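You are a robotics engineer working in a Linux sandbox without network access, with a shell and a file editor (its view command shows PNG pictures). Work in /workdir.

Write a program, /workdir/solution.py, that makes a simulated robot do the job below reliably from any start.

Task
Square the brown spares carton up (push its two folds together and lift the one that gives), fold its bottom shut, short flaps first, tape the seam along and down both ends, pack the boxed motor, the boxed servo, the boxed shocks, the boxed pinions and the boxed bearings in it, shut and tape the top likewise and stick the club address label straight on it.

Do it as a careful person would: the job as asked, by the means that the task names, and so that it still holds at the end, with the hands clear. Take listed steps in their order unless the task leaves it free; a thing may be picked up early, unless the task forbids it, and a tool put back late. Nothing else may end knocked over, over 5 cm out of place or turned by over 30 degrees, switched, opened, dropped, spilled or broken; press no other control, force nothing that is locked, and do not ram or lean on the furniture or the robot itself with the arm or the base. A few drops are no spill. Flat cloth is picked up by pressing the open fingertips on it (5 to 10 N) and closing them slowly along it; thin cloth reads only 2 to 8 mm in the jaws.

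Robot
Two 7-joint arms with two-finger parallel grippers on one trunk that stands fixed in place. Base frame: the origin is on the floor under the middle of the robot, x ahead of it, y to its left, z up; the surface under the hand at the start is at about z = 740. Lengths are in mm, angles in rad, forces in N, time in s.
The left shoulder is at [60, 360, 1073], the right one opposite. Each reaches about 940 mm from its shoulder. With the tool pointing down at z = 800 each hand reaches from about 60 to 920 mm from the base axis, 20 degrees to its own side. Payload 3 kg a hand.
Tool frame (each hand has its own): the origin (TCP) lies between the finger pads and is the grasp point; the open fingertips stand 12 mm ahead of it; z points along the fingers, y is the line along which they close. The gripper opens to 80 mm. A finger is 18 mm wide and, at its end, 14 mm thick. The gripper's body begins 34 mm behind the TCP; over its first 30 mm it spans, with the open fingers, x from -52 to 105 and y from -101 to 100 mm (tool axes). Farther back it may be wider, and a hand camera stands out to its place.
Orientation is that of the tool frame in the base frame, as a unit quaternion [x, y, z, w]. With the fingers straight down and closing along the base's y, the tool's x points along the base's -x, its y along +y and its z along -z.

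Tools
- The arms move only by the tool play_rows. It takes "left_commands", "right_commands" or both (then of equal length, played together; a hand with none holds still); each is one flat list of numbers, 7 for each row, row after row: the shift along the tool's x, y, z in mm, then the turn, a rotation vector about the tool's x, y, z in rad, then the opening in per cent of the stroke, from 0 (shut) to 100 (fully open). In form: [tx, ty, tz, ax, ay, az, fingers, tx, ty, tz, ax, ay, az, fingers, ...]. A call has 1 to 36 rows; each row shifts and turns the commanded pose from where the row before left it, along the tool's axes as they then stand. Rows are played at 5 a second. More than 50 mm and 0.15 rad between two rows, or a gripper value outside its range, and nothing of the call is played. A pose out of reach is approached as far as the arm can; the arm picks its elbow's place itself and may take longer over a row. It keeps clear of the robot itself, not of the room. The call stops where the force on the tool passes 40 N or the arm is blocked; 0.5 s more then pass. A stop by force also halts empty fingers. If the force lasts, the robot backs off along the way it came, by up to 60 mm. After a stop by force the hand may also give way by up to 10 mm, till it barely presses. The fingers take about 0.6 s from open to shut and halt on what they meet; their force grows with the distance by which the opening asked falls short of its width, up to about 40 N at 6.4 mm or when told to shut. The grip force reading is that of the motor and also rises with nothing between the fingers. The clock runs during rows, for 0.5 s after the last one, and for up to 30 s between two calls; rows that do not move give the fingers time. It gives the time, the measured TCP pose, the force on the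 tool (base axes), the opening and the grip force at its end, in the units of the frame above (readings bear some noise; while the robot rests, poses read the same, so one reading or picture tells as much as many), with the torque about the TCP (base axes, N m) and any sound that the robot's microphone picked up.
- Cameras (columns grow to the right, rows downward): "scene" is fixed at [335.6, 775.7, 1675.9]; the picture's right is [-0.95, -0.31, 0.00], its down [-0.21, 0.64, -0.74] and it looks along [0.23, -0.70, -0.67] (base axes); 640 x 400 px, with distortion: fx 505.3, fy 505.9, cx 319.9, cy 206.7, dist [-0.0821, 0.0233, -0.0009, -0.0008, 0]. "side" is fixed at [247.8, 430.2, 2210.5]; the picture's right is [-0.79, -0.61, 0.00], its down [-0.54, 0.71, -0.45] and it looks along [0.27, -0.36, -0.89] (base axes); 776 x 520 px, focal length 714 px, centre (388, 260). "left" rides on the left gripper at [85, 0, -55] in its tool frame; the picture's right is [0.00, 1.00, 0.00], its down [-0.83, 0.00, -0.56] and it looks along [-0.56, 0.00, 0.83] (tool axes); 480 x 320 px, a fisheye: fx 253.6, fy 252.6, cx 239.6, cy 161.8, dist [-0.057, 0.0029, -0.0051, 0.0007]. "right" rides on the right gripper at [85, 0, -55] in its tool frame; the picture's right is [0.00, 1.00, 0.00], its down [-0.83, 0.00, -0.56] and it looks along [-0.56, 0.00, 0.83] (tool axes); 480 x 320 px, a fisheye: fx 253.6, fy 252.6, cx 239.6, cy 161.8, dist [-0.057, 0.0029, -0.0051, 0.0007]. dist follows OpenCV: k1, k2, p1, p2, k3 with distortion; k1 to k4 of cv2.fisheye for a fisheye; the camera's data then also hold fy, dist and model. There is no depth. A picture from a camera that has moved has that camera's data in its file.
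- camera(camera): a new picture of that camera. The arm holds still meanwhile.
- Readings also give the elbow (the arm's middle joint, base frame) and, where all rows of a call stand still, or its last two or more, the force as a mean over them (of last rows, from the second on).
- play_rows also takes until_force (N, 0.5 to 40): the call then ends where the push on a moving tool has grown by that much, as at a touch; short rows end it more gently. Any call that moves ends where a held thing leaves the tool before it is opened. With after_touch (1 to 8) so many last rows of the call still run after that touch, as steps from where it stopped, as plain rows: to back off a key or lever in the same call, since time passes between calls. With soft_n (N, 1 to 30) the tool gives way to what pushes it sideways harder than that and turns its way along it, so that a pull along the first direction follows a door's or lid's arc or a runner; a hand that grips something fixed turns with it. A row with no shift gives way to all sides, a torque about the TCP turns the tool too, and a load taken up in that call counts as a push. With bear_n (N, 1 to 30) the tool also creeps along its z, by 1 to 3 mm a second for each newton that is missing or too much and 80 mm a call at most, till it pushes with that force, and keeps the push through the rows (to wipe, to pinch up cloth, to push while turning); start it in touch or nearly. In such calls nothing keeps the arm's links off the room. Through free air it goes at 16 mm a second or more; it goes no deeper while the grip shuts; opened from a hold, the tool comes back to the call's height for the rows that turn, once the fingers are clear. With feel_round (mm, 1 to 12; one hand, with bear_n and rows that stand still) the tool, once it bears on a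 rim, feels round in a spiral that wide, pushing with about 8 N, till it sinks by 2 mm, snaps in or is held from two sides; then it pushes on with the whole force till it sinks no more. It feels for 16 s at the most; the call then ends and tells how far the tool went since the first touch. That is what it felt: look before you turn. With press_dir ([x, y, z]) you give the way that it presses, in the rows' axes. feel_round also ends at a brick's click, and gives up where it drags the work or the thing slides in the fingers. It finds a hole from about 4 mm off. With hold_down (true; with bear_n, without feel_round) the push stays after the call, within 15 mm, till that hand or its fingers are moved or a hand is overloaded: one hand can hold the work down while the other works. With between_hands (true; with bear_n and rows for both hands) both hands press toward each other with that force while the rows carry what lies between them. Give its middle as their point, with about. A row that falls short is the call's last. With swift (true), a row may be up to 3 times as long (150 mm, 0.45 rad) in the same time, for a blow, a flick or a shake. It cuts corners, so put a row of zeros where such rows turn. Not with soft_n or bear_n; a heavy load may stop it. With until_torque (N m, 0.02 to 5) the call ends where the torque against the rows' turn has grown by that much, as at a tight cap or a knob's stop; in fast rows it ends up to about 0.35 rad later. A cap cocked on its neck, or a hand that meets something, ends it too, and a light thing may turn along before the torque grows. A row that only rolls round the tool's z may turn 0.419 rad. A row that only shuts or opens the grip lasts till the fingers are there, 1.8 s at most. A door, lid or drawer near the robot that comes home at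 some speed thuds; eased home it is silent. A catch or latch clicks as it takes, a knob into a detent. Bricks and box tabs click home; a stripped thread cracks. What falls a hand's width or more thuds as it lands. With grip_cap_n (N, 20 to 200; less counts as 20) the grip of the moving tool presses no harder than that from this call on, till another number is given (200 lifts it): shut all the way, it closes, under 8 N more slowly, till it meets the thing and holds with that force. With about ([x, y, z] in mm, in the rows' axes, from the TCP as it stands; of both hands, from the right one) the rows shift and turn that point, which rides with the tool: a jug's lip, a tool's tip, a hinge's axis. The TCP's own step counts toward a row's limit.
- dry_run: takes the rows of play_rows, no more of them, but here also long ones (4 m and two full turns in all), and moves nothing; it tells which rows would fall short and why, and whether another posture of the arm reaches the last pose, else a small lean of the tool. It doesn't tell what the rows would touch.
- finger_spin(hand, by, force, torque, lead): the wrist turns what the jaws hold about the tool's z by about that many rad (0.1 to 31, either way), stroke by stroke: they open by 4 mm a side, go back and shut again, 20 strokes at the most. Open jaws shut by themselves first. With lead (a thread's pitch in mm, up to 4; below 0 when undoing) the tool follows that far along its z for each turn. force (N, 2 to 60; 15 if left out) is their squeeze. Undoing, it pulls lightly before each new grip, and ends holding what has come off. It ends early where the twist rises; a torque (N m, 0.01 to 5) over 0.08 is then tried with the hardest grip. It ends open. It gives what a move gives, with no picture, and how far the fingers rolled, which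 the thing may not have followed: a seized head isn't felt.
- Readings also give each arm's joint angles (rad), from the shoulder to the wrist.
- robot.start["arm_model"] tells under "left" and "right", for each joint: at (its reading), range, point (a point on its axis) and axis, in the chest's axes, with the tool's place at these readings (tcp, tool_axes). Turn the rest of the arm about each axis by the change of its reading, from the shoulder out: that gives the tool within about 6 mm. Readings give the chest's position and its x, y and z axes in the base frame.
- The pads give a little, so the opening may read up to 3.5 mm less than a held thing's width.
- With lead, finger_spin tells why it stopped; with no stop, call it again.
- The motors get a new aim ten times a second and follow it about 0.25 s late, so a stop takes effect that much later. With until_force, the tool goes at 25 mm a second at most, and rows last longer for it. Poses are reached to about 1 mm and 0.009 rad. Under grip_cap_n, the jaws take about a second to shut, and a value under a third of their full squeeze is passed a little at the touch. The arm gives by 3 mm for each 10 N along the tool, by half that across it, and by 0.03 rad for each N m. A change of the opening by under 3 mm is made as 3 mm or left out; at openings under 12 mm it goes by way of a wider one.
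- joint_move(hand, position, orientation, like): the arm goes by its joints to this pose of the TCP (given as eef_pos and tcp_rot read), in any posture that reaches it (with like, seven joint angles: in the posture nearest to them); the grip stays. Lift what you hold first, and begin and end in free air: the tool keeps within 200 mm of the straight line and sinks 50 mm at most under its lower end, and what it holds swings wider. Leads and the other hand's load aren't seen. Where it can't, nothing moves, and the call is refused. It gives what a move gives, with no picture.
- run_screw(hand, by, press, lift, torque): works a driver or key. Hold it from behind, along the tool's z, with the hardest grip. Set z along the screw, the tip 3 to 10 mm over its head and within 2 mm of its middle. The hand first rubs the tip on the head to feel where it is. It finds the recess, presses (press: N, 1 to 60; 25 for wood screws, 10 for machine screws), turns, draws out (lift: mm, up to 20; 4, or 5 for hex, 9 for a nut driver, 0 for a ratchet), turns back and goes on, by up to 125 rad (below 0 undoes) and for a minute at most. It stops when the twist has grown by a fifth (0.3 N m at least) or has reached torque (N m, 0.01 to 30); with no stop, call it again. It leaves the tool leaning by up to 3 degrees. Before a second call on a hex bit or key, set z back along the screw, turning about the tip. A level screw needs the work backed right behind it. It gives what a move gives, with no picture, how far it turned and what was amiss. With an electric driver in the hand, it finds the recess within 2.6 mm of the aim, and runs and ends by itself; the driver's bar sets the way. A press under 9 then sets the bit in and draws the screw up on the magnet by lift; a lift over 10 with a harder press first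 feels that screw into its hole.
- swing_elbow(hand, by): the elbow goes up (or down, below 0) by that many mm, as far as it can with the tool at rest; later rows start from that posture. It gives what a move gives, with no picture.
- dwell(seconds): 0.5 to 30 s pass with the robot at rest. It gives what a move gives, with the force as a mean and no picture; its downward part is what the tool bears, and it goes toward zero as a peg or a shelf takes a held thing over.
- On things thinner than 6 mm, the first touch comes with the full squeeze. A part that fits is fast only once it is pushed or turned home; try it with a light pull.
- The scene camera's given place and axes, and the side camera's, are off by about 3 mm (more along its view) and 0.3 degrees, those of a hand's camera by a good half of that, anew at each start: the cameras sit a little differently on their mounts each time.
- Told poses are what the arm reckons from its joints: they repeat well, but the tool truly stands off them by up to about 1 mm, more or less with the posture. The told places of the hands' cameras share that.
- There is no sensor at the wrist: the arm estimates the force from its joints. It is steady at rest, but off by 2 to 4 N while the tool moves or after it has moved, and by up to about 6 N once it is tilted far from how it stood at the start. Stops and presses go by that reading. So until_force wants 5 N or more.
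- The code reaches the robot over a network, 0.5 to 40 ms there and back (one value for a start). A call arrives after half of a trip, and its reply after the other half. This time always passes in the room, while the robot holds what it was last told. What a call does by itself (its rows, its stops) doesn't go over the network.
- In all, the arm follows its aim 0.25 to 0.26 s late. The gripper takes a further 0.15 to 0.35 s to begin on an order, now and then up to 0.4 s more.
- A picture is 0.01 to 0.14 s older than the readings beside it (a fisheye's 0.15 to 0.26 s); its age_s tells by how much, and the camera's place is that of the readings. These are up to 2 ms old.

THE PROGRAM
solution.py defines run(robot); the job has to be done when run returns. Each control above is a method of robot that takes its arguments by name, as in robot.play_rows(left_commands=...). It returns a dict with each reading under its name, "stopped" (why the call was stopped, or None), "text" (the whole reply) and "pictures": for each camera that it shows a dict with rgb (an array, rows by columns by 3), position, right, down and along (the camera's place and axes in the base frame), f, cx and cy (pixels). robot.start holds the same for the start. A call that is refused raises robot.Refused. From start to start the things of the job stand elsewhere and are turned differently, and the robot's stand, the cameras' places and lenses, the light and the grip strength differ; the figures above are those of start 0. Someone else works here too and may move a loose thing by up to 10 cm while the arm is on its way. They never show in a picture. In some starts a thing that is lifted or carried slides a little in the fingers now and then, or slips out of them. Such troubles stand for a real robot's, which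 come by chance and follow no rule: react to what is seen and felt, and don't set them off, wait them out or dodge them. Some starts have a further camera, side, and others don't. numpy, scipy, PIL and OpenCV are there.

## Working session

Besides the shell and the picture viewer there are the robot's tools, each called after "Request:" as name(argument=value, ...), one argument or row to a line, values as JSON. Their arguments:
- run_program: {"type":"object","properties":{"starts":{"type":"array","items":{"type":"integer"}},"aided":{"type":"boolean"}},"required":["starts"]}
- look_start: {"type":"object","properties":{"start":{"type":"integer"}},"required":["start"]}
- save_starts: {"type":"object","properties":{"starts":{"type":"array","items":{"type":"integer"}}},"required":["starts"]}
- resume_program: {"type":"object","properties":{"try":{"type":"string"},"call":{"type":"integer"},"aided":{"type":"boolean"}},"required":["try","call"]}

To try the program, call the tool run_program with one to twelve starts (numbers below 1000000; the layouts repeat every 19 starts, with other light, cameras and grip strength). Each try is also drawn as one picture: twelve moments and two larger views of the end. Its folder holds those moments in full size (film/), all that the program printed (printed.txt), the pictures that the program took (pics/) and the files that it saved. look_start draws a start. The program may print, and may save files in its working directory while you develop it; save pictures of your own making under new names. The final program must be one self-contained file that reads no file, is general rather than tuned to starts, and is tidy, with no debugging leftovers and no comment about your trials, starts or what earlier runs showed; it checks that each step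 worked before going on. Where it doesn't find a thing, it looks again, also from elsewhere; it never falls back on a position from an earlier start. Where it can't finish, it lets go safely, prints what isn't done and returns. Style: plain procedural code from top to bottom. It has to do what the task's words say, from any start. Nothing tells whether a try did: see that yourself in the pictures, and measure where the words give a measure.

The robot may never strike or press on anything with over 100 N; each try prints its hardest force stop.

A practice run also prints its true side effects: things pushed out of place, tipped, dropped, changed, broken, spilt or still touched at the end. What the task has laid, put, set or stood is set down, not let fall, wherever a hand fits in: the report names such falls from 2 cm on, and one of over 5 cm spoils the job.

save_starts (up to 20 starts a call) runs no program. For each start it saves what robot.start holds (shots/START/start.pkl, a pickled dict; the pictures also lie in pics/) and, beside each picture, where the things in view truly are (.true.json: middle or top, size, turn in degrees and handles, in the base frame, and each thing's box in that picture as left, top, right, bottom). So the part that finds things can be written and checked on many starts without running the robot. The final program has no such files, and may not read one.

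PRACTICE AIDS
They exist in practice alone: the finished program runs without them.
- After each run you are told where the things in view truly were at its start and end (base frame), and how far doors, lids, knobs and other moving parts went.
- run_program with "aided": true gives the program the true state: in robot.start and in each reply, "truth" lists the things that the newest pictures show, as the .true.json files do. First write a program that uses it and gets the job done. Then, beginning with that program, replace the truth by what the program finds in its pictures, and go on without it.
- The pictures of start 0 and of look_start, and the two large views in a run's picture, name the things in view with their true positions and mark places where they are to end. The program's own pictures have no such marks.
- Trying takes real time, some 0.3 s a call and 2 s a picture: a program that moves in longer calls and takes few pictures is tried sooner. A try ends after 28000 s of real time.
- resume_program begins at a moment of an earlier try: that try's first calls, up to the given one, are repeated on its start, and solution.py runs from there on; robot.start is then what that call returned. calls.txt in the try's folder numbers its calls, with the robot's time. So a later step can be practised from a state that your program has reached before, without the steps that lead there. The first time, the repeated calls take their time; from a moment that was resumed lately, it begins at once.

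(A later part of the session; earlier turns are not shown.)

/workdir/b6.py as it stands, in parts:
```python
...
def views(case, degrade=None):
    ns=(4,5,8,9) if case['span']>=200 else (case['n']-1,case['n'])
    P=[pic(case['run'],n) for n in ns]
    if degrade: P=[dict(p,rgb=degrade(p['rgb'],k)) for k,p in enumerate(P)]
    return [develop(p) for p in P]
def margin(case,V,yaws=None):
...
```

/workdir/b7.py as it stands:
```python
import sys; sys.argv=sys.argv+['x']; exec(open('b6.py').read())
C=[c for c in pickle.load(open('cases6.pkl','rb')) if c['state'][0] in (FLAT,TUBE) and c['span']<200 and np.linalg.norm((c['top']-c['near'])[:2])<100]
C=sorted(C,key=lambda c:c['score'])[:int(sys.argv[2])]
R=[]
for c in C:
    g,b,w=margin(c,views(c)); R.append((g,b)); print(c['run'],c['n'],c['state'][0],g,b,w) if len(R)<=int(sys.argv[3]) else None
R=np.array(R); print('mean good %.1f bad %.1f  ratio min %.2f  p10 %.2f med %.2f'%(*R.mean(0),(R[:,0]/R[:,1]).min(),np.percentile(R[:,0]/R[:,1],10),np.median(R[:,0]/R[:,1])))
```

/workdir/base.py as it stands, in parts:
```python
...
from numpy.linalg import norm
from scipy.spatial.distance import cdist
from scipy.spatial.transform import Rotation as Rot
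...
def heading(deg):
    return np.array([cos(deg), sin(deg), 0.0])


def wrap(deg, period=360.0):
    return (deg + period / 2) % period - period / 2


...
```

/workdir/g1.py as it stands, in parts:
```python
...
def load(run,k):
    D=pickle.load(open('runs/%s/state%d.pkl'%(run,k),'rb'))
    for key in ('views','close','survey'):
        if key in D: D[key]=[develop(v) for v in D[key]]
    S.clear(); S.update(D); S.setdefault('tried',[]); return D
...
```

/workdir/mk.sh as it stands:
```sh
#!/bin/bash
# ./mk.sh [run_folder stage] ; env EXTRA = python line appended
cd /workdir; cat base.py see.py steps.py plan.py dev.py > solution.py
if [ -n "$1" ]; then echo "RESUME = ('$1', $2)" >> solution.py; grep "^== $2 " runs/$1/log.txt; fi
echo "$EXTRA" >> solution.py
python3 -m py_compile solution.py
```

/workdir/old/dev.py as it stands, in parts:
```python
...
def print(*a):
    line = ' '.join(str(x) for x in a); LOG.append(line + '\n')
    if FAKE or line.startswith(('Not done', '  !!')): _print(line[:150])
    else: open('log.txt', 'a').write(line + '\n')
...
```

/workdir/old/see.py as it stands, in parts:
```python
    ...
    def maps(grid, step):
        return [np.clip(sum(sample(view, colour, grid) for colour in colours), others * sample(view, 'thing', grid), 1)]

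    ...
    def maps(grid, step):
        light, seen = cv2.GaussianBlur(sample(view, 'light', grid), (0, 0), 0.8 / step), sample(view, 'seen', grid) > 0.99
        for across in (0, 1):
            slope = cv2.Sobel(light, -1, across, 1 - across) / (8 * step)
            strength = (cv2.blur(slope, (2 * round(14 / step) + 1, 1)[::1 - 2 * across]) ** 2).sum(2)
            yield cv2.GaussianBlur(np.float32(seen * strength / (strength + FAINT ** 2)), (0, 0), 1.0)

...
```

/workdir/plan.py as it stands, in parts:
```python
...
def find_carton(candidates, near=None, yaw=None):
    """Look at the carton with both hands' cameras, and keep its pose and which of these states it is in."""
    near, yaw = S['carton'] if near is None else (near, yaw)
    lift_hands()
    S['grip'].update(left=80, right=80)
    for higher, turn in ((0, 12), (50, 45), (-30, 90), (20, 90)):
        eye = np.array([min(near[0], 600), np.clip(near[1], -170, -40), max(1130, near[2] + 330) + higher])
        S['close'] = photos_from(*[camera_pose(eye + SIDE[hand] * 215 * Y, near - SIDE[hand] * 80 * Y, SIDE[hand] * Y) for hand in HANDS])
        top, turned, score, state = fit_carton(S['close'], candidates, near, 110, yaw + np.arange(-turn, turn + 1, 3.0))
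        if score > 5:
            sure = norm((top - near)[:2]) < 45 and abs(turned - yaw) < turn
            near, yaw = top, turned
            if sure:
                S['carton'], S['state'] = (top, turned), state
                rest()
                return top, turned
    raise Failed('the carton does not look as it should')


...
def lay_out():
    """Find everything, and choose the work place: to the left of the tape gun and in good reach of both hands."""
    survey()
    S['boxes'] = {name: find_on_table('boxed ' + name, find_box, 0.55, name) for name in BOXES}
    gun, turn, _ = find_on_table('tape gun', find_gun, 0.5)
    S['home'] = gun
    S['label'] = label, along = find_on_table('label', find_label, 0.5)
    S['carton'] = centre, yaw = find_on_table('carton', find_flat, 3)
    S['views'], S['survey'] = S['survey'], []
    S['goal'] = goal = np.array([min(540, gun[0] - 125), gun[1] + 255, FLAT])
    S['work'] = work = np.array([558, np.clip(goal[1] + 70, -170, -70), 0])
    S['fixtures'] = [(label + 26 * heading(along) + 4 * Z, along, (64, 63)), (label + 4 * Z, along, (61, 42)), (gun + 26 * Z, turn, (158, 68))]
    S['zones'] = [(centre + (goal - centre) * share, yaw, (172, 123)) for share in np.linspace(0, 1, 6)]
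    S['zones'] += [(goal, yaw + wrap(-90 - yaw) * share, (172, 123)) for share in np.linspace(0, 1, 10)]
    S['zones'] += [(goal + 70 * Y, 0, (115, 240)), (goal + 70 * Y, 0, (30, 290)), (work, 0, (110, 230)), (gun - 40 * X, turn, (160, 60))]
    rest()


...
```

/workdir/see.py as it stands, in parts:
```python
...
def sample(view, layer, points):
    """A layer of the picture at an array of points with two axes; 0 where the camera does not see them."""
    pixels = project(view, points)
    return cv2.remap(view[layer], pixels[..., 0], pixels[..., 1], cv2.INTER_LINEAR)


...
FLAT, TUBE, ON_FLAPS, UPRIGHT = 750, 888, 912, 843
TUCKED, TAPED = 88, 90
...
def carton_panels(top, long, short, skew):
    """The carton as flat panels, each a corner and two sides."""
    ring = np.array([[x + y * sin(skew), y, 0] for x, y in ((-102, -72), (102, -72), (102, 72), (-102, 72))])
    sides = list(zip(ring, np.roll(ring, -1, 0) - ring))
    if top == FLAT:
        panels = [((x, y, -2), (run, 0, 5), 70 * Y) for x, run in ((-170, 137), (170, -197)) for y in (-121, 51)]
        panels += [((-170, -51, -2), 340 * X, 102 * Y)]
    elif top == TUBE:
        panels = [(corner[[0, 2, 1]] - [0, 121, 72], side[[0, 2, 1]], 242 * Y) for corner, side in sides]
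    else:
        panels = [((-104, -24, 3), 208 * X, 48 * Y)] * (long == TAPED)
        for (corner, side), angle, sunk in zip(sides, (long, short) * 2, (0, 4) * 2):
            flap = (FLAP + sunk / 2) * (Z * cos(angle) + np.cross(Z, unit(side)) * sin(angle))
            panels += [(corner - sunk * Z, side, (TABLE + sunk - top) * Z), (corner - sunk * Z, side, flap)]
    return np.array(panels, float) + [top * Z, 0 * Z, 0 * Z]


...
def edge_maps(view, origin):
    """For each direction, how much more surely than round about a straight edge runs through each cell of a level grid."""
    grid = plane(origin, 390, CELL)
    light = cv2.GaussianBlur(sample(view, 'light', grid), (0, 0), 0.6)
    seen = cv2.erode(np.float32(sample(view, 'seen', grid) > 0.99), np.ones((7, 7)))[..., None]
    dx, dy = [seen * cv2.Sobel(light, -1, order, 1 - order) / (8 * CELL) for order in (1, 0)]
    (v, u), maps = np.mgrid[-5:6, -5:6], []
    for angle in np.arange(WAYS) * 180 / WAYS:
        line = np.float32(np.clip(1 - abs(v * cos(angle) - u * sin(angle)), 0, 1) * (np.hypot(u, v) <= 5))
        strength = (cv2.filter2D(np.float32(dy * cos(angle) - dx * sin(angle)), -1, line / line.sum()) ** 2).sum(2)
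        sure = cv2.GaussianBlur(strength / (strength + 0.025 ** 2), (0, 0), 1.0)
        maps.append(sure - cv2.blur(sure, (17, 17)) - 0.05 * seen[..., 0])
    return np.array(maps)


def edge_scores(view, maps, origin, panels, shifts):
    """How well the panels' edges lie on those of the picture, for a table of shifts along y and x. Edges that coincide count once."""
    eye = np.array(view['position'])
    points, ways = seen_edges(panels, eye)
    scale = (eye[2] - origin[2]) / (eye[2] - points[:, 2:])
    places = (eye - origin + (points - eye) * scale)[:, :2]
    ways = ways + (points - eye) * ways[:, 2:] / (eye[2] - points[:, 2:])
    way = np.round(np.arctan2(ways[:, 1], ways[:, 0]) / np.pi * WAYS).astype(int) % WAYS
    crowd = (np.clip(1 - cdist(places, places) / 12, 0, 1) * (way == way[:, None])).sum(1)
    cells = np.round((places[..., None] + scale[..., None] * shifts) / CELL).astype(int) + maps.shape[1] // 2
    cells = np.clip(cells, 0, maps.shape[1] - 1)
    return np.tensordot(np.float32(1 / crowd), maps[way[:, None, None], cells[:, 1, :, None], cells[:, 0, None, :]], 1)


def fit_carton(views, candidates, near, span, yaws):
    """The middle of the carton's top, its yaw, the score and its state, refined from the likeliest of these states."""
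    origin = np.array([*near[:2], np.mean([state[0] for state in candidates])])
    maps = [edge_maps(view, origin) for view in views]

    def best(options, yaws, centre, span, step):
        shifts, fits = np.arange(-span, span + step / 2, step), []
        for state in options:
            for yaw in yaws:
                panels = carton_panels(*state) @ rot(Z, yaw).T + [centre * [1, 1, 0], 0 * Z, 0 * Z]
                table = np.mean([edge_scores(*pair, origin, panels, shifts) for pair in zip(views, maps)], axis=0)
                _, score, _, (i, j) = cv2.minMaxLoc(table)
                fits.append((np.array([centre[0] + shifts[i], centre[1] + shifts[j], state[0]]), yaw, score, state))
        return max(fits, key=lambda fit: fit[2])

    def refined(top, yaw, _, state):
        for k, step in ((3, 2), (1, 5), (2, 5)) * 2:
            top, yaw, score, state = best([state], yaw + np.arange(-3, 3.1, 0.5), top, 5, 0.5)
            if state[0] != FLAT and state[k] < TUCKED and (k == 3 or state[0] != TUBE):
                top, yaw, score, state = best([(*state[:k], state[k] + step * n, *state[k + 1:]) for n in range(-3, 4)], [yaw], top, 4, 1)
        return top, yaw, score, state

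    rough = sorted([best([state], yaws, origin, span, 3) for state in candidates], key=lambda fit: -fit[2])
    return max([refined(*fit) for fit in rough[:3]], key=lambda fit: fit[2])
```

View /workdir/v/a.png

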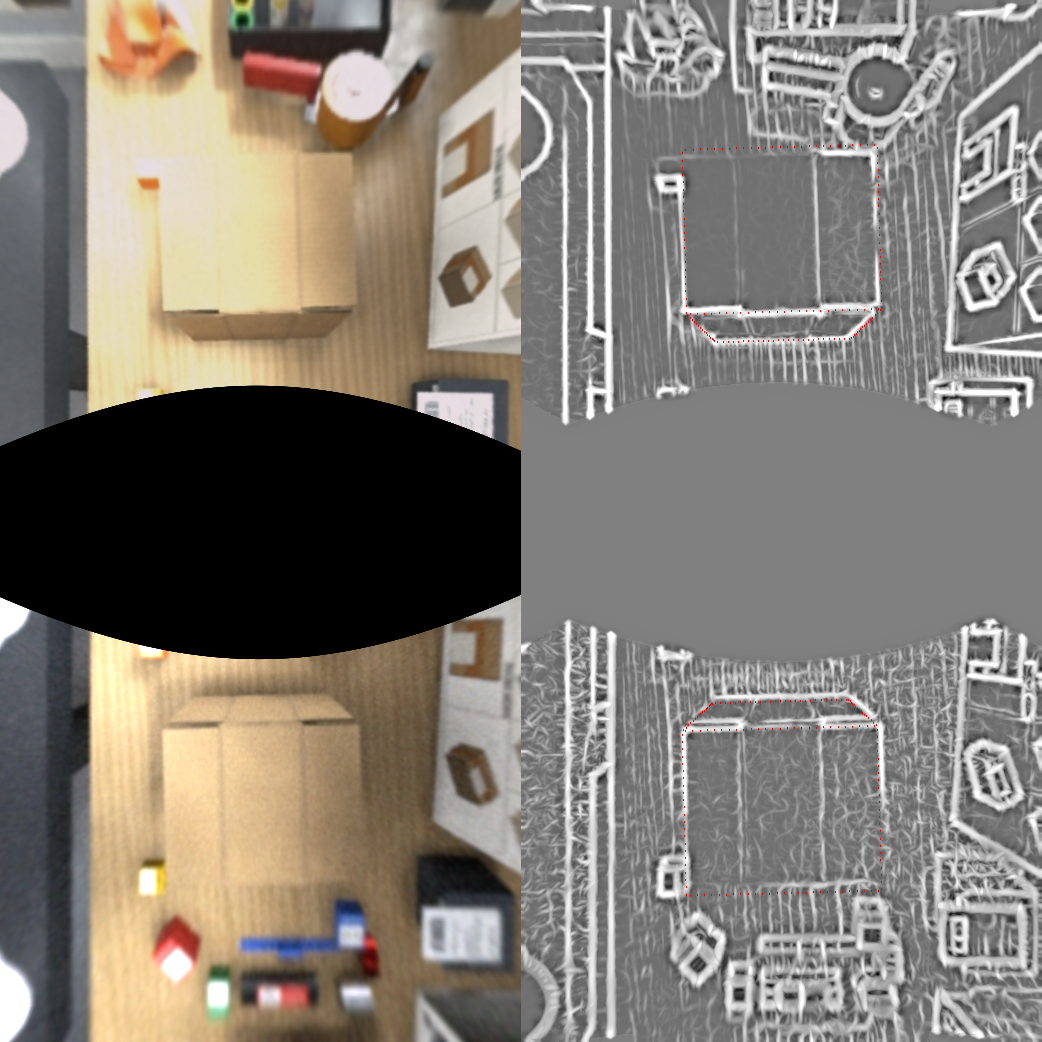

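```bash
cd /workdir && python3 - <<'E'
s=open('see.py').read()
A=s.replace('''    return np.tensordot(np.float32(1 / crowd), maps[way[:, None, None], cells[:, 1, :, None], cells[:, 0, None, :]], 1)
''','''    table = np.tensordot(np.float32(1 / crowd), maps[way[:, None, None], cells[:, 1, :, None], cells[:, 0, None, :]], 1)
    slack = (shifts - shifts[:, None]) ** 2 * 0.12
    for _ in range(2):
        table = (table[:, None] - slack).max(2).T
    return table
''')
open('seeA.py','w').write(A)
old='''        panels = [(corner[[0, 2, 1]] - [0, 121, 72], side[[0, 2, 1]], 242 * Y) for corner, side in sides]
'''
new='''        panels = [(corner[[0, 2, 1]] + [0, y, -72], side[[0, 2, 1]], run * Y) for corner, side in sides for y, run in ((-121, 70), (-51, 102), (51, 70))]
'''
B=A.replace(old,new); assert B!=A
open('seeB.py','w').write(B)
old='''    seen = cv2.erode(np.float32(sample(view, 'seen', grid) > 0.99), np.ones((7, 7)))[..., None]
'''
new='''    brown = cv2.morphologyEx(sample(view, 'wood', grid) + sample(view, 'tape', grid), cv2.MORPH_CLOSE, np.ones((41, 41))) > 0.3
    seen = cv2.erode(np.float32(brown & (sample(view, 'seen', grid) > 0.99)), np.ones((7, 7)))[..., None]
'''
C=B.replace(old,new); assert C!=B
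open('seeC.py','w').write(C)
E
sed -i 's/(R\[:,0\]\/R\[:,1\])/(R[:,0]\/np.maximum(R[:,1],1))/; s/R\[:,0\]\/R\[:,1\]/R[:,0]\/np.maximum(R[:,1],1)/g' b7.py
for v in see seeA seeB seeC; do echo $v; python3 b7.py $v.py 60 6; done
```

```text
see
092_start198 89 750 6.7 -0.1 (750, [-4, -102], 0)
088_start151 120 750 7.7 0.7 (750, [20, -67], 0)
092_start198 107 888 4.9 6.5 (888, [-93, -1], 2)
089_start148 124 750 8.5 3.0 (750, [-109, -93], -2)
091_start189 140 888 9.9 5.6 (888, [-56, -3], 0)
088_start123 120 750 9.6 4.2 (750, [35, -62], -1)
mean good 12.3 bad 4.9  ratio min 0.75  p10 1.65 med 2.76
seeA
092_start198 89 750 13.6 5.5 (750, [-4, -70], 0)
088_start151 120 750 12.9 3.5 (750, [-28, -7], 0)
092_start198 107 888 14.3 8.0 (888, [0, 35], 0)
089_start148 124 750 11.4 4.6 (750, [-109, -96], -2)
091_start189 140 888 16.4 10.2 (888, [-2, -39], -2)
088_start123 120 750 14.0 5.4 (750, [-25, -17], -1)
mean good 14.9 bad 6.4  ratio min 1.22  p10 1.78 med 2.48
seeB
092_start198 89 750 13.6 5.5 (750, [-4, -70], 0)
088_start151 120 750 12.9 3.5 (750, [-28, -7], 0)
092_start198 107 888 16.6 7.0 (888, [0, 35], 0)
089_start148 124 750 11.4 4.6 (750, [-109, -96], -2)
091_start189 140 888 17.1 9.4 (888, [67, 0], -2)
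088_start123 120 750 14.0 5.4 (750, [-25, -17], -1)
mean good 15.1 bad 6.5  ratio min 1.22  p10 1.81 med 2.48
seeC
092_start198 89 750 13.6 5.6 (750, [-4, -70], 0)
088_start151 120 750 12.9 3.5 (750, [-28, -7], 0)
092_start198 107 888 16.6 7.0 (888, [0, 35], 0)
089_start148 124 750 11.4 5.0 (750, [-109, -96], -2)
091_start189 140 888 17.1 9.4 (888, [67, 0], -2)
088_start123 120 750 14.0 5.9 (750, [-97, -65], -1)
mean good 15.1 bad 6.7  ratio min 0.95  p10 1.76 med 2.45
```

```bash
cd /workdir && cat > b7.py <<'E'
import sys; sys.argv=sys.argv+['x']; exec(open('b6.py').read())
C=[c for c in pickle.load(open('cases6.pkl','rb')) if c['state'][0] in (FLAT,TUBE) and c['span']<200 and np.linalg.norm((c['top']-c['near'])[:2])<100]
C=sorted(C,key=lambda c:c['score'])[:int(sys.argv[2])]
R=[]
for c in C:
    g,b,w=margin(c,views(c)); R.append((g/max(b,1),g,b,c['run'],c['n'],c['state'][0],w))
R.sort()
for r in R[:int(sys.argv[3])]: print(' %.2f'%r[0],*r[1:])
q=np.array([r[0] for r in R]); print('mean good %.1f bad %.1f  ratio min %.2f  p10 %.2f med %.2f'%(np.mean([r[1] for r in R]),np.mean([r[2] for r in R]),q.min(),np.percentile(q,10),np.median(q)))
E
(for v in seeB; do echo $v; python3 b7.py $v.py 200 9; done) > o1.txt & (for v in seeC; do echo $v; python3 b7.py $v.py 200 9; done) > o2.txt; wait; cat o1.txt o2.txt
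```

```text
seeB
 1.15 13.8 12.0 089_start136 98 750 (750, [-76, -2], 2)
 1.20 20.6 17.2 090_start167 130 888 (888, [-72, -4], 0)
 1.22 14.0 11.5 090_start174 121 750 (750, [-75, -2], 1)
 1.26 15.3 12.1 088_start136 118 750 (750, [-75, -3], 0)
 1.35 23.6 17.5 090_start176 129 888 (888, [-72, 0], 0)
 1.41 19.5 13.8 089_start161 128 888 (888, [-1, 39], 0)
 1.51 19.2 12.7 088_start146 128 750 (750, [-73, -1], 0)
 1.61 24.7 15.3 090_start170 153 888 (888, [-1, -37], 0)
 1.62 18.8 11.6 088_start123 149 888 (888, [-4, 41], -1)
mean good 18.0 bad 8.4  ratio min 1.15  p10 1.79 med 2.18
seeC
 0.95 14.0 14.8 090_start174 121 750 (750, [-75, -2], 1)
 1.07 20.6 19.3 090_start167 130 888 (888, [-72, -4], 0)
 1.07 13.8 12.9 089_start136 98 750 (750, [-76, -2], 2)
 1.15 15.3 13.3 088_start136 118 750 (750, [-72, -3], 0)
 1.32 19.2 14.6 088_start146 128 750 (750, [-70, -1], 0)
 1.41 19.5 13.8 089_start161 128 888 (888, [-1, 39], 0)
 1.61 23.6 14.7 090_start176 129 888 (888, [-69, 0], 0)
 1.61 24.7 15.3 090_start170 153 888 (888, [-1, -37], 0)
 1.62 18.8 11.6 088_start123 149 888 (888, [-4, 41], -1)
mean good 18.0 bad 8.5  ratio min 0.95  p10 1.77 med 2.16
```

```bash
cd /workdir && python3 - <<'E'
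s=open('see.py').read()
s=s.replace('''    """How well the panels' edges lie on those of the picture, for a table of shifts along y and x. Edges that coincide count once."""
''','''    """How well the panels' edges lie on those of the picture, for a table of shifts along y and x.

    Edges that coincide count once, and the camera may be a few mm off its told place.
    """
''')
s=s.replace('''    return np.tensordot(np.float32(1 / crowd), maps[way[:, None, None], cells[:, 1, :, None], cells[:, 0, None, :]], 1)
''','''    table = np.tensordot(np.float32(1 / crowd), maps[way[:, None, None], cells[:, 1, :, None], cells[:, 0, None, :]], 1)
    off = np.arange(-6, 6.1, shifts[1] - shifts[0]) ** 2
    return grey_dilation(table, structure=-0.12 * (off + off[:, None]))
''')
s=s.replace('''        panels = [(corner[[0, 2, 1]] - [0, 121, 72], side[[0, 2, 1]], 242 * Y) for corner, side in sides]
''','''        panels = [(corner[[0, 2, 1]] + [0, y, -72], side[[0, 2, 1]], run * Y) for corner, side in sides for y, run in ((-121, 70), (-51, 102), (51, 70))]
''')
s=s.replace('''    def best(options, yaws, centre, span, step):''','''    def best(options, yaws, centre, span, step, doubt=0):''')
s=s.replace('''                _, score, _, (i, j) = cv2.minMaxLoc(table)
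                fits.append((np.array([centre[0] + shifts[i]''','''                _, score, _, (i, j) = cv2.minMaxLoc(table - doubt * np.hypot(shifts, shifts[:, None]))
                fits.append((np.array([centre[0] + shifts[i]''')
s=s.replace('''best([state], yaws, origin, span, 3) for''','''best([state], yaws, origin, span, 3, 0.04 * (span < 200)) for''')
open('see.py','w').write(s)
b=open('base.py').read()
b=b.replace('from scipy.spatial.distance','from scipy.ndimage import grey_dilation\nfrom scipy.spatial.distance')
open('base.py','w').write(b)
E
cat > b9.py <<'E'
import sys; sys.argv=sys.argv+['x']; exec(open('b6.py').read())
cv2.setNumThreads(1)
C=pickle.load(open('cases6.pkl','rb')); k=int(sys.argv[2]); sel=eval(sys.argv[3])
C=[c for i,c in enumerate(C) if sel(c,i)][k::2]; out=[]
for c in C:
    t0=time.time(); r=fit_carton(views(c),c['c'],c['near'],c['span'],c['yaws']); out.append((c,r,time.time()-t0))
pickle.dump(out,open('bres%d.pkl'%k,'wb'))
E
cat > b10.py <<'E'
import sys; sys.argv=sys.argv+['x']; exec(open('b6.py').read())
R=sum([pickle.load(open('bres%d.pkl'%k,'rb')) for k in (0,1)],[]); print(len(R))
from collections import defaultdict
G=defaultdict(list)
for c,(top,yaw,sc,st),t in R:
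    d=norm(top-c['top']); da=abs(wrap(yaw-c['yaw'],360 if st[0]==FLAT else 180)); ds=np.abs(np.subtract(st,c['state']))
    G[(c['span'],st[0],st[1]==TAPED)].append((sc,d,da,t,*ds[1:]))
    if d>5 or da>2 or ds[1:3].max()>10 or (st[2]==TUCKED)!=(c['state'][2]==TUCKED) or (st[1]==TAPED)!=(c['state'][1]==TAPED): print(c['run'],c['n'],np.round(top-c['top']),round(da,1),c['state'],st,round(c['score']),round(sc))
for k,v in sorted(G.items()):
    v=np.array(v); print(k,len(v),'score min %.1f med %.1f'%(v[:,0].min(),np.median(v[:,0])),'d med %.1f'%np.median(v[:,1]),'time %.1f max %.1f'%(v[:,3].mean(),v[:,3].max()))
E
export OMP_NUM_THREADS=1 OPENBLAS_NUM_THREADS=1; time (for k in 0 1; do python3 b9.py see.py $k "lambda c,i: c['state'][0] in (750,888) or i%5==0" & done; wait); python3 b10.py see.py
```

```text
Still running in the background as job /tmp/bash_jobs.1000/3c41d5178c2f (pid 18292).
```

```bash
cat /tmp/bash_jobs.1000/3c41d5178c2f/stdout /tmp/bash_jobs.1000/3c41d5178c2f/stderr | cut -c1-170
```

```text
473
088_start150 111 [-6.  1.  0.] 2.5 (750, 0, 0, 0) (750, 0, 0, 0) 14 17
089_start159 161 [-1.  1.  0.] 2.5 (888, 0, 0, 0) (888, 0, 0, -2) 16 29
092_start198 107 [-2. -6.  0.] 0.5 (888, 0, 0, 0) (888, 0, 0, 0) 9 19
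088_start151 327 [-0. -6.  0.] 0.0 (843, 0, 0, 0) (843, 0, 0, 0) 15 28
088_start151 498 [-0. -7.  0.] 0.5 (843, 51, 88, -2) (843, 40, 88, 2) 15 25
089_start148 135 [-4. -1.  0.] 2.5 (750, 0, 0, 0) (750, 0, 0, 0) 14 15
(110, 750, False) 127 score min 12.9 med 18.7 d med 1.0 time 1.1 max 2.8
(110, 843, False) 128 score min 24.6 med 44.0 d med 0.7 time 2.8 max 5.9
(110, 843, True) 18 score min 20.8 med 26.1 d med 0.7 time 1.7 max 2.7
(110, 888, False) 57 score min 19.1 med 27.6 d med 1.3 time 2.5 max 3.0
(110, 912, False) 70 score min 20.0 med 31.0 d med 0.9 time 4.7 max 6.4
(110, 912, True) 13 score min 27.6 med 35.5 d med 1.0 time 2.6 max 3.0
(200, 750, False) 60 score min 8.6 med 12.7 d med 1.1 time 10.8 max 12.7

real	14m25.598s
user	27m39.941s
sys	0m7.548s
```

```bash
cd /workdir && cat > b11.py <<'E'
import sys; sys.argv=sys.argv+['x']; exec(open('b6.py').read())
R=sum([pickle.load(open('bres%d.pkl'%k,'rb')) for k in (0,1)],[])
from collections import defaultdict
G=defaultdict(list)
for c,(top,yaw,sc,st),t in R:
    tr=pickle.load(open('runs/%s/fit%04d.pkl'%(c['run'],c['n']),'rb'))[4]
    if tr is None or min(norm(tr[0]-top),norm(tr[0]-c['top']))>8: continue
    G[c['span'],st[0]].append((norm(tr[0]-c['top']),norm(tr[0]-top),abs(wrap(c['yaw']-tr[1],180)),abs(wrap(yaw-tr[1],180))))
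    if c['run'] in ('088_start150','089_start148','088_start151'): print(c['run'],c['n'],st[0],np.round(G[c['span'],st[0]][-1],1))
for k,v in sorted(G.items()): v=np.array(v); print(k,len(v),'mean',np.round(v.mean(0),2),'max',np.round(v.max(0),1))
E
python3 b11.py see.py
```

```text
088_start150 9 750 [4.9 3.5 1.  0. ]
088_start150 181 912 [3.3 3.4 0.5 0. ]
088_start150 419 843 [3.1 2.6 0.  0.5]
088_start150 663 843 [3.  2.1 0.  0. ]
088_start151 143 750 [1.4 0.6 0.  0. ]
088_start151 186 912 [0.3 1.5 0.  0. ]
088_start151 415 843 [1.1 1.5 0.5 0.5]
089_start148 314 843 [2.  1.7 0.  0. ]
089_start148 548 843 [3.  2.5 0.5 0.5]
088_start150 100 750 [3.2 3.  0.  0. ]
088_start150 315 843 [3.  2.6 0.  0.5]
088_start150 513 843 [3.1 2.7 0.  0.5]
088_start151 161 888 [7.5 2.8 0.  0. ]
088_start151 327 843 [5.1 1.5 0.  0. ]
088_start151 498 843 [6.1 1.1 1.  0.5]
089_start148 179 912 [2.  1.  1.  0.5]
089_start148 402 843 [2.1 1.  0.  0. ]
(110, 750) 34 mean [2.16 2.41 0.5  0.47] max [5.1 5.6 1.  1. ]
(110, 843) 80 mean [2.26 2.08 0.29 0.32] max [6.1 4.2 1.  1. ]
(110, 888) 24 mean [3.23 3.4  0.46 0.21] max [7.5 6.5 2.5 1. ]
(110, 912) 46 mean [2.17 1.91 0.34 0.2 ] max [4.3 4.3 1.5 2. ]
(200, 750) 13 mean [2.69 2.83 0.58 0.38] max [4.9 5.3 1.  1. ]
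```

```bash
cd /workdir && grep '^\* carton' runs/092_start185/log.txt | head -4 | cut -c1-150; sed -n '/^== 2/,/slide_flat:5/p' runs/092_start185/log.txt | grep -v thumb | cut -c1-200; grep '^\* carton' runs/092_start204/log.txt | head -2 | cut -c1-150
```

```text
* carton [ 582. -250.  750.] -101.5 11.3 (750, 0, 0, 0) err (array([ -14.,  -70., -138.]), np.float64(0.5)) 31.3s
* carton [ 476. -264.  750.] -88.0 -0.3 (750, 0, 0, 0) err (array([-87.,  -9.,   0.]), np.float64(-5.0)) 0.6s
* carton [ 564. -257.  750.] -84.0 14.85 (750, 0, 0, 0) err (array([ 1., -2.,  0.]), np.float64(-1.0)) 1.7s
* carton [ 500. -269.  750.] -89.5 22.59 (750, 0, 0, 0) err (array([ 1., -0.,  0.]), np.float64(-0.5)) 1.2s
== 2 square the carton up call 98  10:48:27
 99 lift_hands:3 L0,0,0 w48.6 R2,-1,1 w80.0 C[554,-186,742] y-83 t0 
 100 f:1 L-1,0,0 w79.6 R0,-1,1 w80.0 C[554,-186,742] y-83 t0 rw=2 
 101 photos_from:5 L-1,0,0 w79.6 R0,-1,1 w80.0 C[554,-186,742] y-83 t0 rw=2 
* carton [ 476. -264.  750.] -88.0 -0.3 (750, 0, 0, 0) err (array([-87.,  -9.,   0.]), np.float64(-5.0)) 0.6s
 104 f:1 L-1,-1,-1 w79.6 R1,-1,-1 w80.0 C[554,-186,742] y-83 t0 rw=2 
 105 photos_from:5 L-1,-1,-1 w79.6 R1,-1,-1 w80.0 C[554,-186,742] y-83 t0 rw=2 
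* carton [ 564. -257.  750.] -84.0 14.85 (750, 0, 0, 0) err (array([ 1., -2.,  0.]), np.float64(-1.0)) 1.7s
 108 rest:6 L0,-1,0 w79.6 R1,1,0 w80.0 C[554,-186,742] y-83 t0 rw=2 
 109 posture:3 L0,1,1 w79.6 R2,1,1 w80.0 C[554,-186,742] y-83 t0 rw=2 
 110 slide_flat:5 L-1,0,0 w20.3 R2,-2,2 w20.1 C[554,-186,742] y-83 t0 rw=2 
* carton [ 580. -248.  750.] -101.5 14.46 (750, 0, 0, 0) err (array([-1., -1.,  0.]), np.float64(0.5)) 48.3s
* carton [ 580. -248.  750.] -101.5 19.38 (750, 0, 0, 0) err (array([-1., -1.,  0.]), np.float64(0.5)) 1.1s
```

```bash
cd /workdir && cat > b12.py <<'E'
import sys; sys.argv=sys.argv+['x']; exec(open('b6.py').read())
cv2.setNumThreads(1); k=int(sys.argv[2]); rng=np.random.default_rng(k)
C=[c for c in pickle.load(open('cases6.pkl','rb')) if c['span']<200]
for top,cnt in ((750,24),(888,10),(912,12),(843,14)):
    D=[c for c in C if c['state'][0]==top]; out=[]
    for i in rng.choice(len(D),cnt,replace=False):
        c=D[i]; off=rng.uniform(30,100)*heading(rng.uniform(0,360)); dy=rng.choice([-1,1])*rng.uniform(0,35)
        near=c['top']+off; t,yaw,sc,st=fit_carton(views(c),c['c'],near,110,c['yaw']+dy+np.arange(-12,13,3.))
        ok=norm(t-c['top'])<8 and abs(yaw-c['yaw'])<3
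        out.append('%s%.0f%s'%('ok' if ok else 'F',sc,'' if ok else '(%d%s)'%(dy,'!' if norm((t-near)[:2])<45 and abs(yaw-c['yaw']-dy)<12 else '')))
    print(top,' '.join(out),flush=True)
E
export OMP_NUM_THREADS=1 OPENBLAS_NUM_THREADS=1; time (for k in 0 1; do python3 b12.py see.py $k > o$((k+1)).txt & done; wait); cat o1.txt o2.txt
```

```text
750 F-6(34!) F-0(24!) F-6(25!) F1(-31) F-6(-20) ok16 F-1(-21) ok19 ok20 ok15 ok15 F-3(23) ok21 ok20 F18(14) F7(16) ok18 F-4(-24) F-6(25!) F-4(30!) ok22 F6(-16) F-5(32!) F-6(32)
888 ok26 F11(-19) ok26 F12(20) ok31 F3(21) F-2(-20) ok25 ok29 ok28
912 ok31 ok35 ok29 F-2(-33) F-1(30!) F4(-25) F-0(31) ok43 F-2(-34!) F-2(34!) ok30 F1(21!)
843 ok36 F5(-22) ok31 F23(17) ok46 F-3(34!) ok47 F0(22) ok41 F-2(27!) ok29 F-2(27!) ok48 ok32
750 F-5(18) F1(-18) F2(27) F1(-18) F-6(-22!) F-5(29) F2(-26) F-5(-27) ok23 F-6(30!) ok20 ok20 F-5(28!) F-4(-31!) ok18 F7(30) F-6(26) F-5(-28!) ok18 ok22 ok22 F-1(-22) F8(22) ok19
888 F9(20) ok26 ok28 ok28 F-4(27!) F-5(32) ok31 ok27 F5(18) ok28
912 ok30 F3(-26) ok29 ok27 F1(-26) ok27 ok30 ok34 ok37 ok30 ok40 F1(-25)
843 ok47 F21(25) ok49 ok43 F7(-23) ok46 F5(-20) ok47 ok35 F4(23!) ok43 ok33 F0(28) F-3(-33)
real	2m1.873s
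user	3m59.372s
sys	0m2.248s
```

```bash
cd /workdir && sed -i "s/if score > 5:/if score > 8:/; s/find_on_table('carton', find_flat, 3)/find_on_table('carton', find_flat, 5)/" plan.py && grep -n "score > 8\|find_flat, 5" plan.py
EXTRA="STOP = 3" ./mk.sh
```

```text
96:        if score > 8:
326:    S['carton'] = centre, yaw = find_on_table('carton', find_flat, 5)
```

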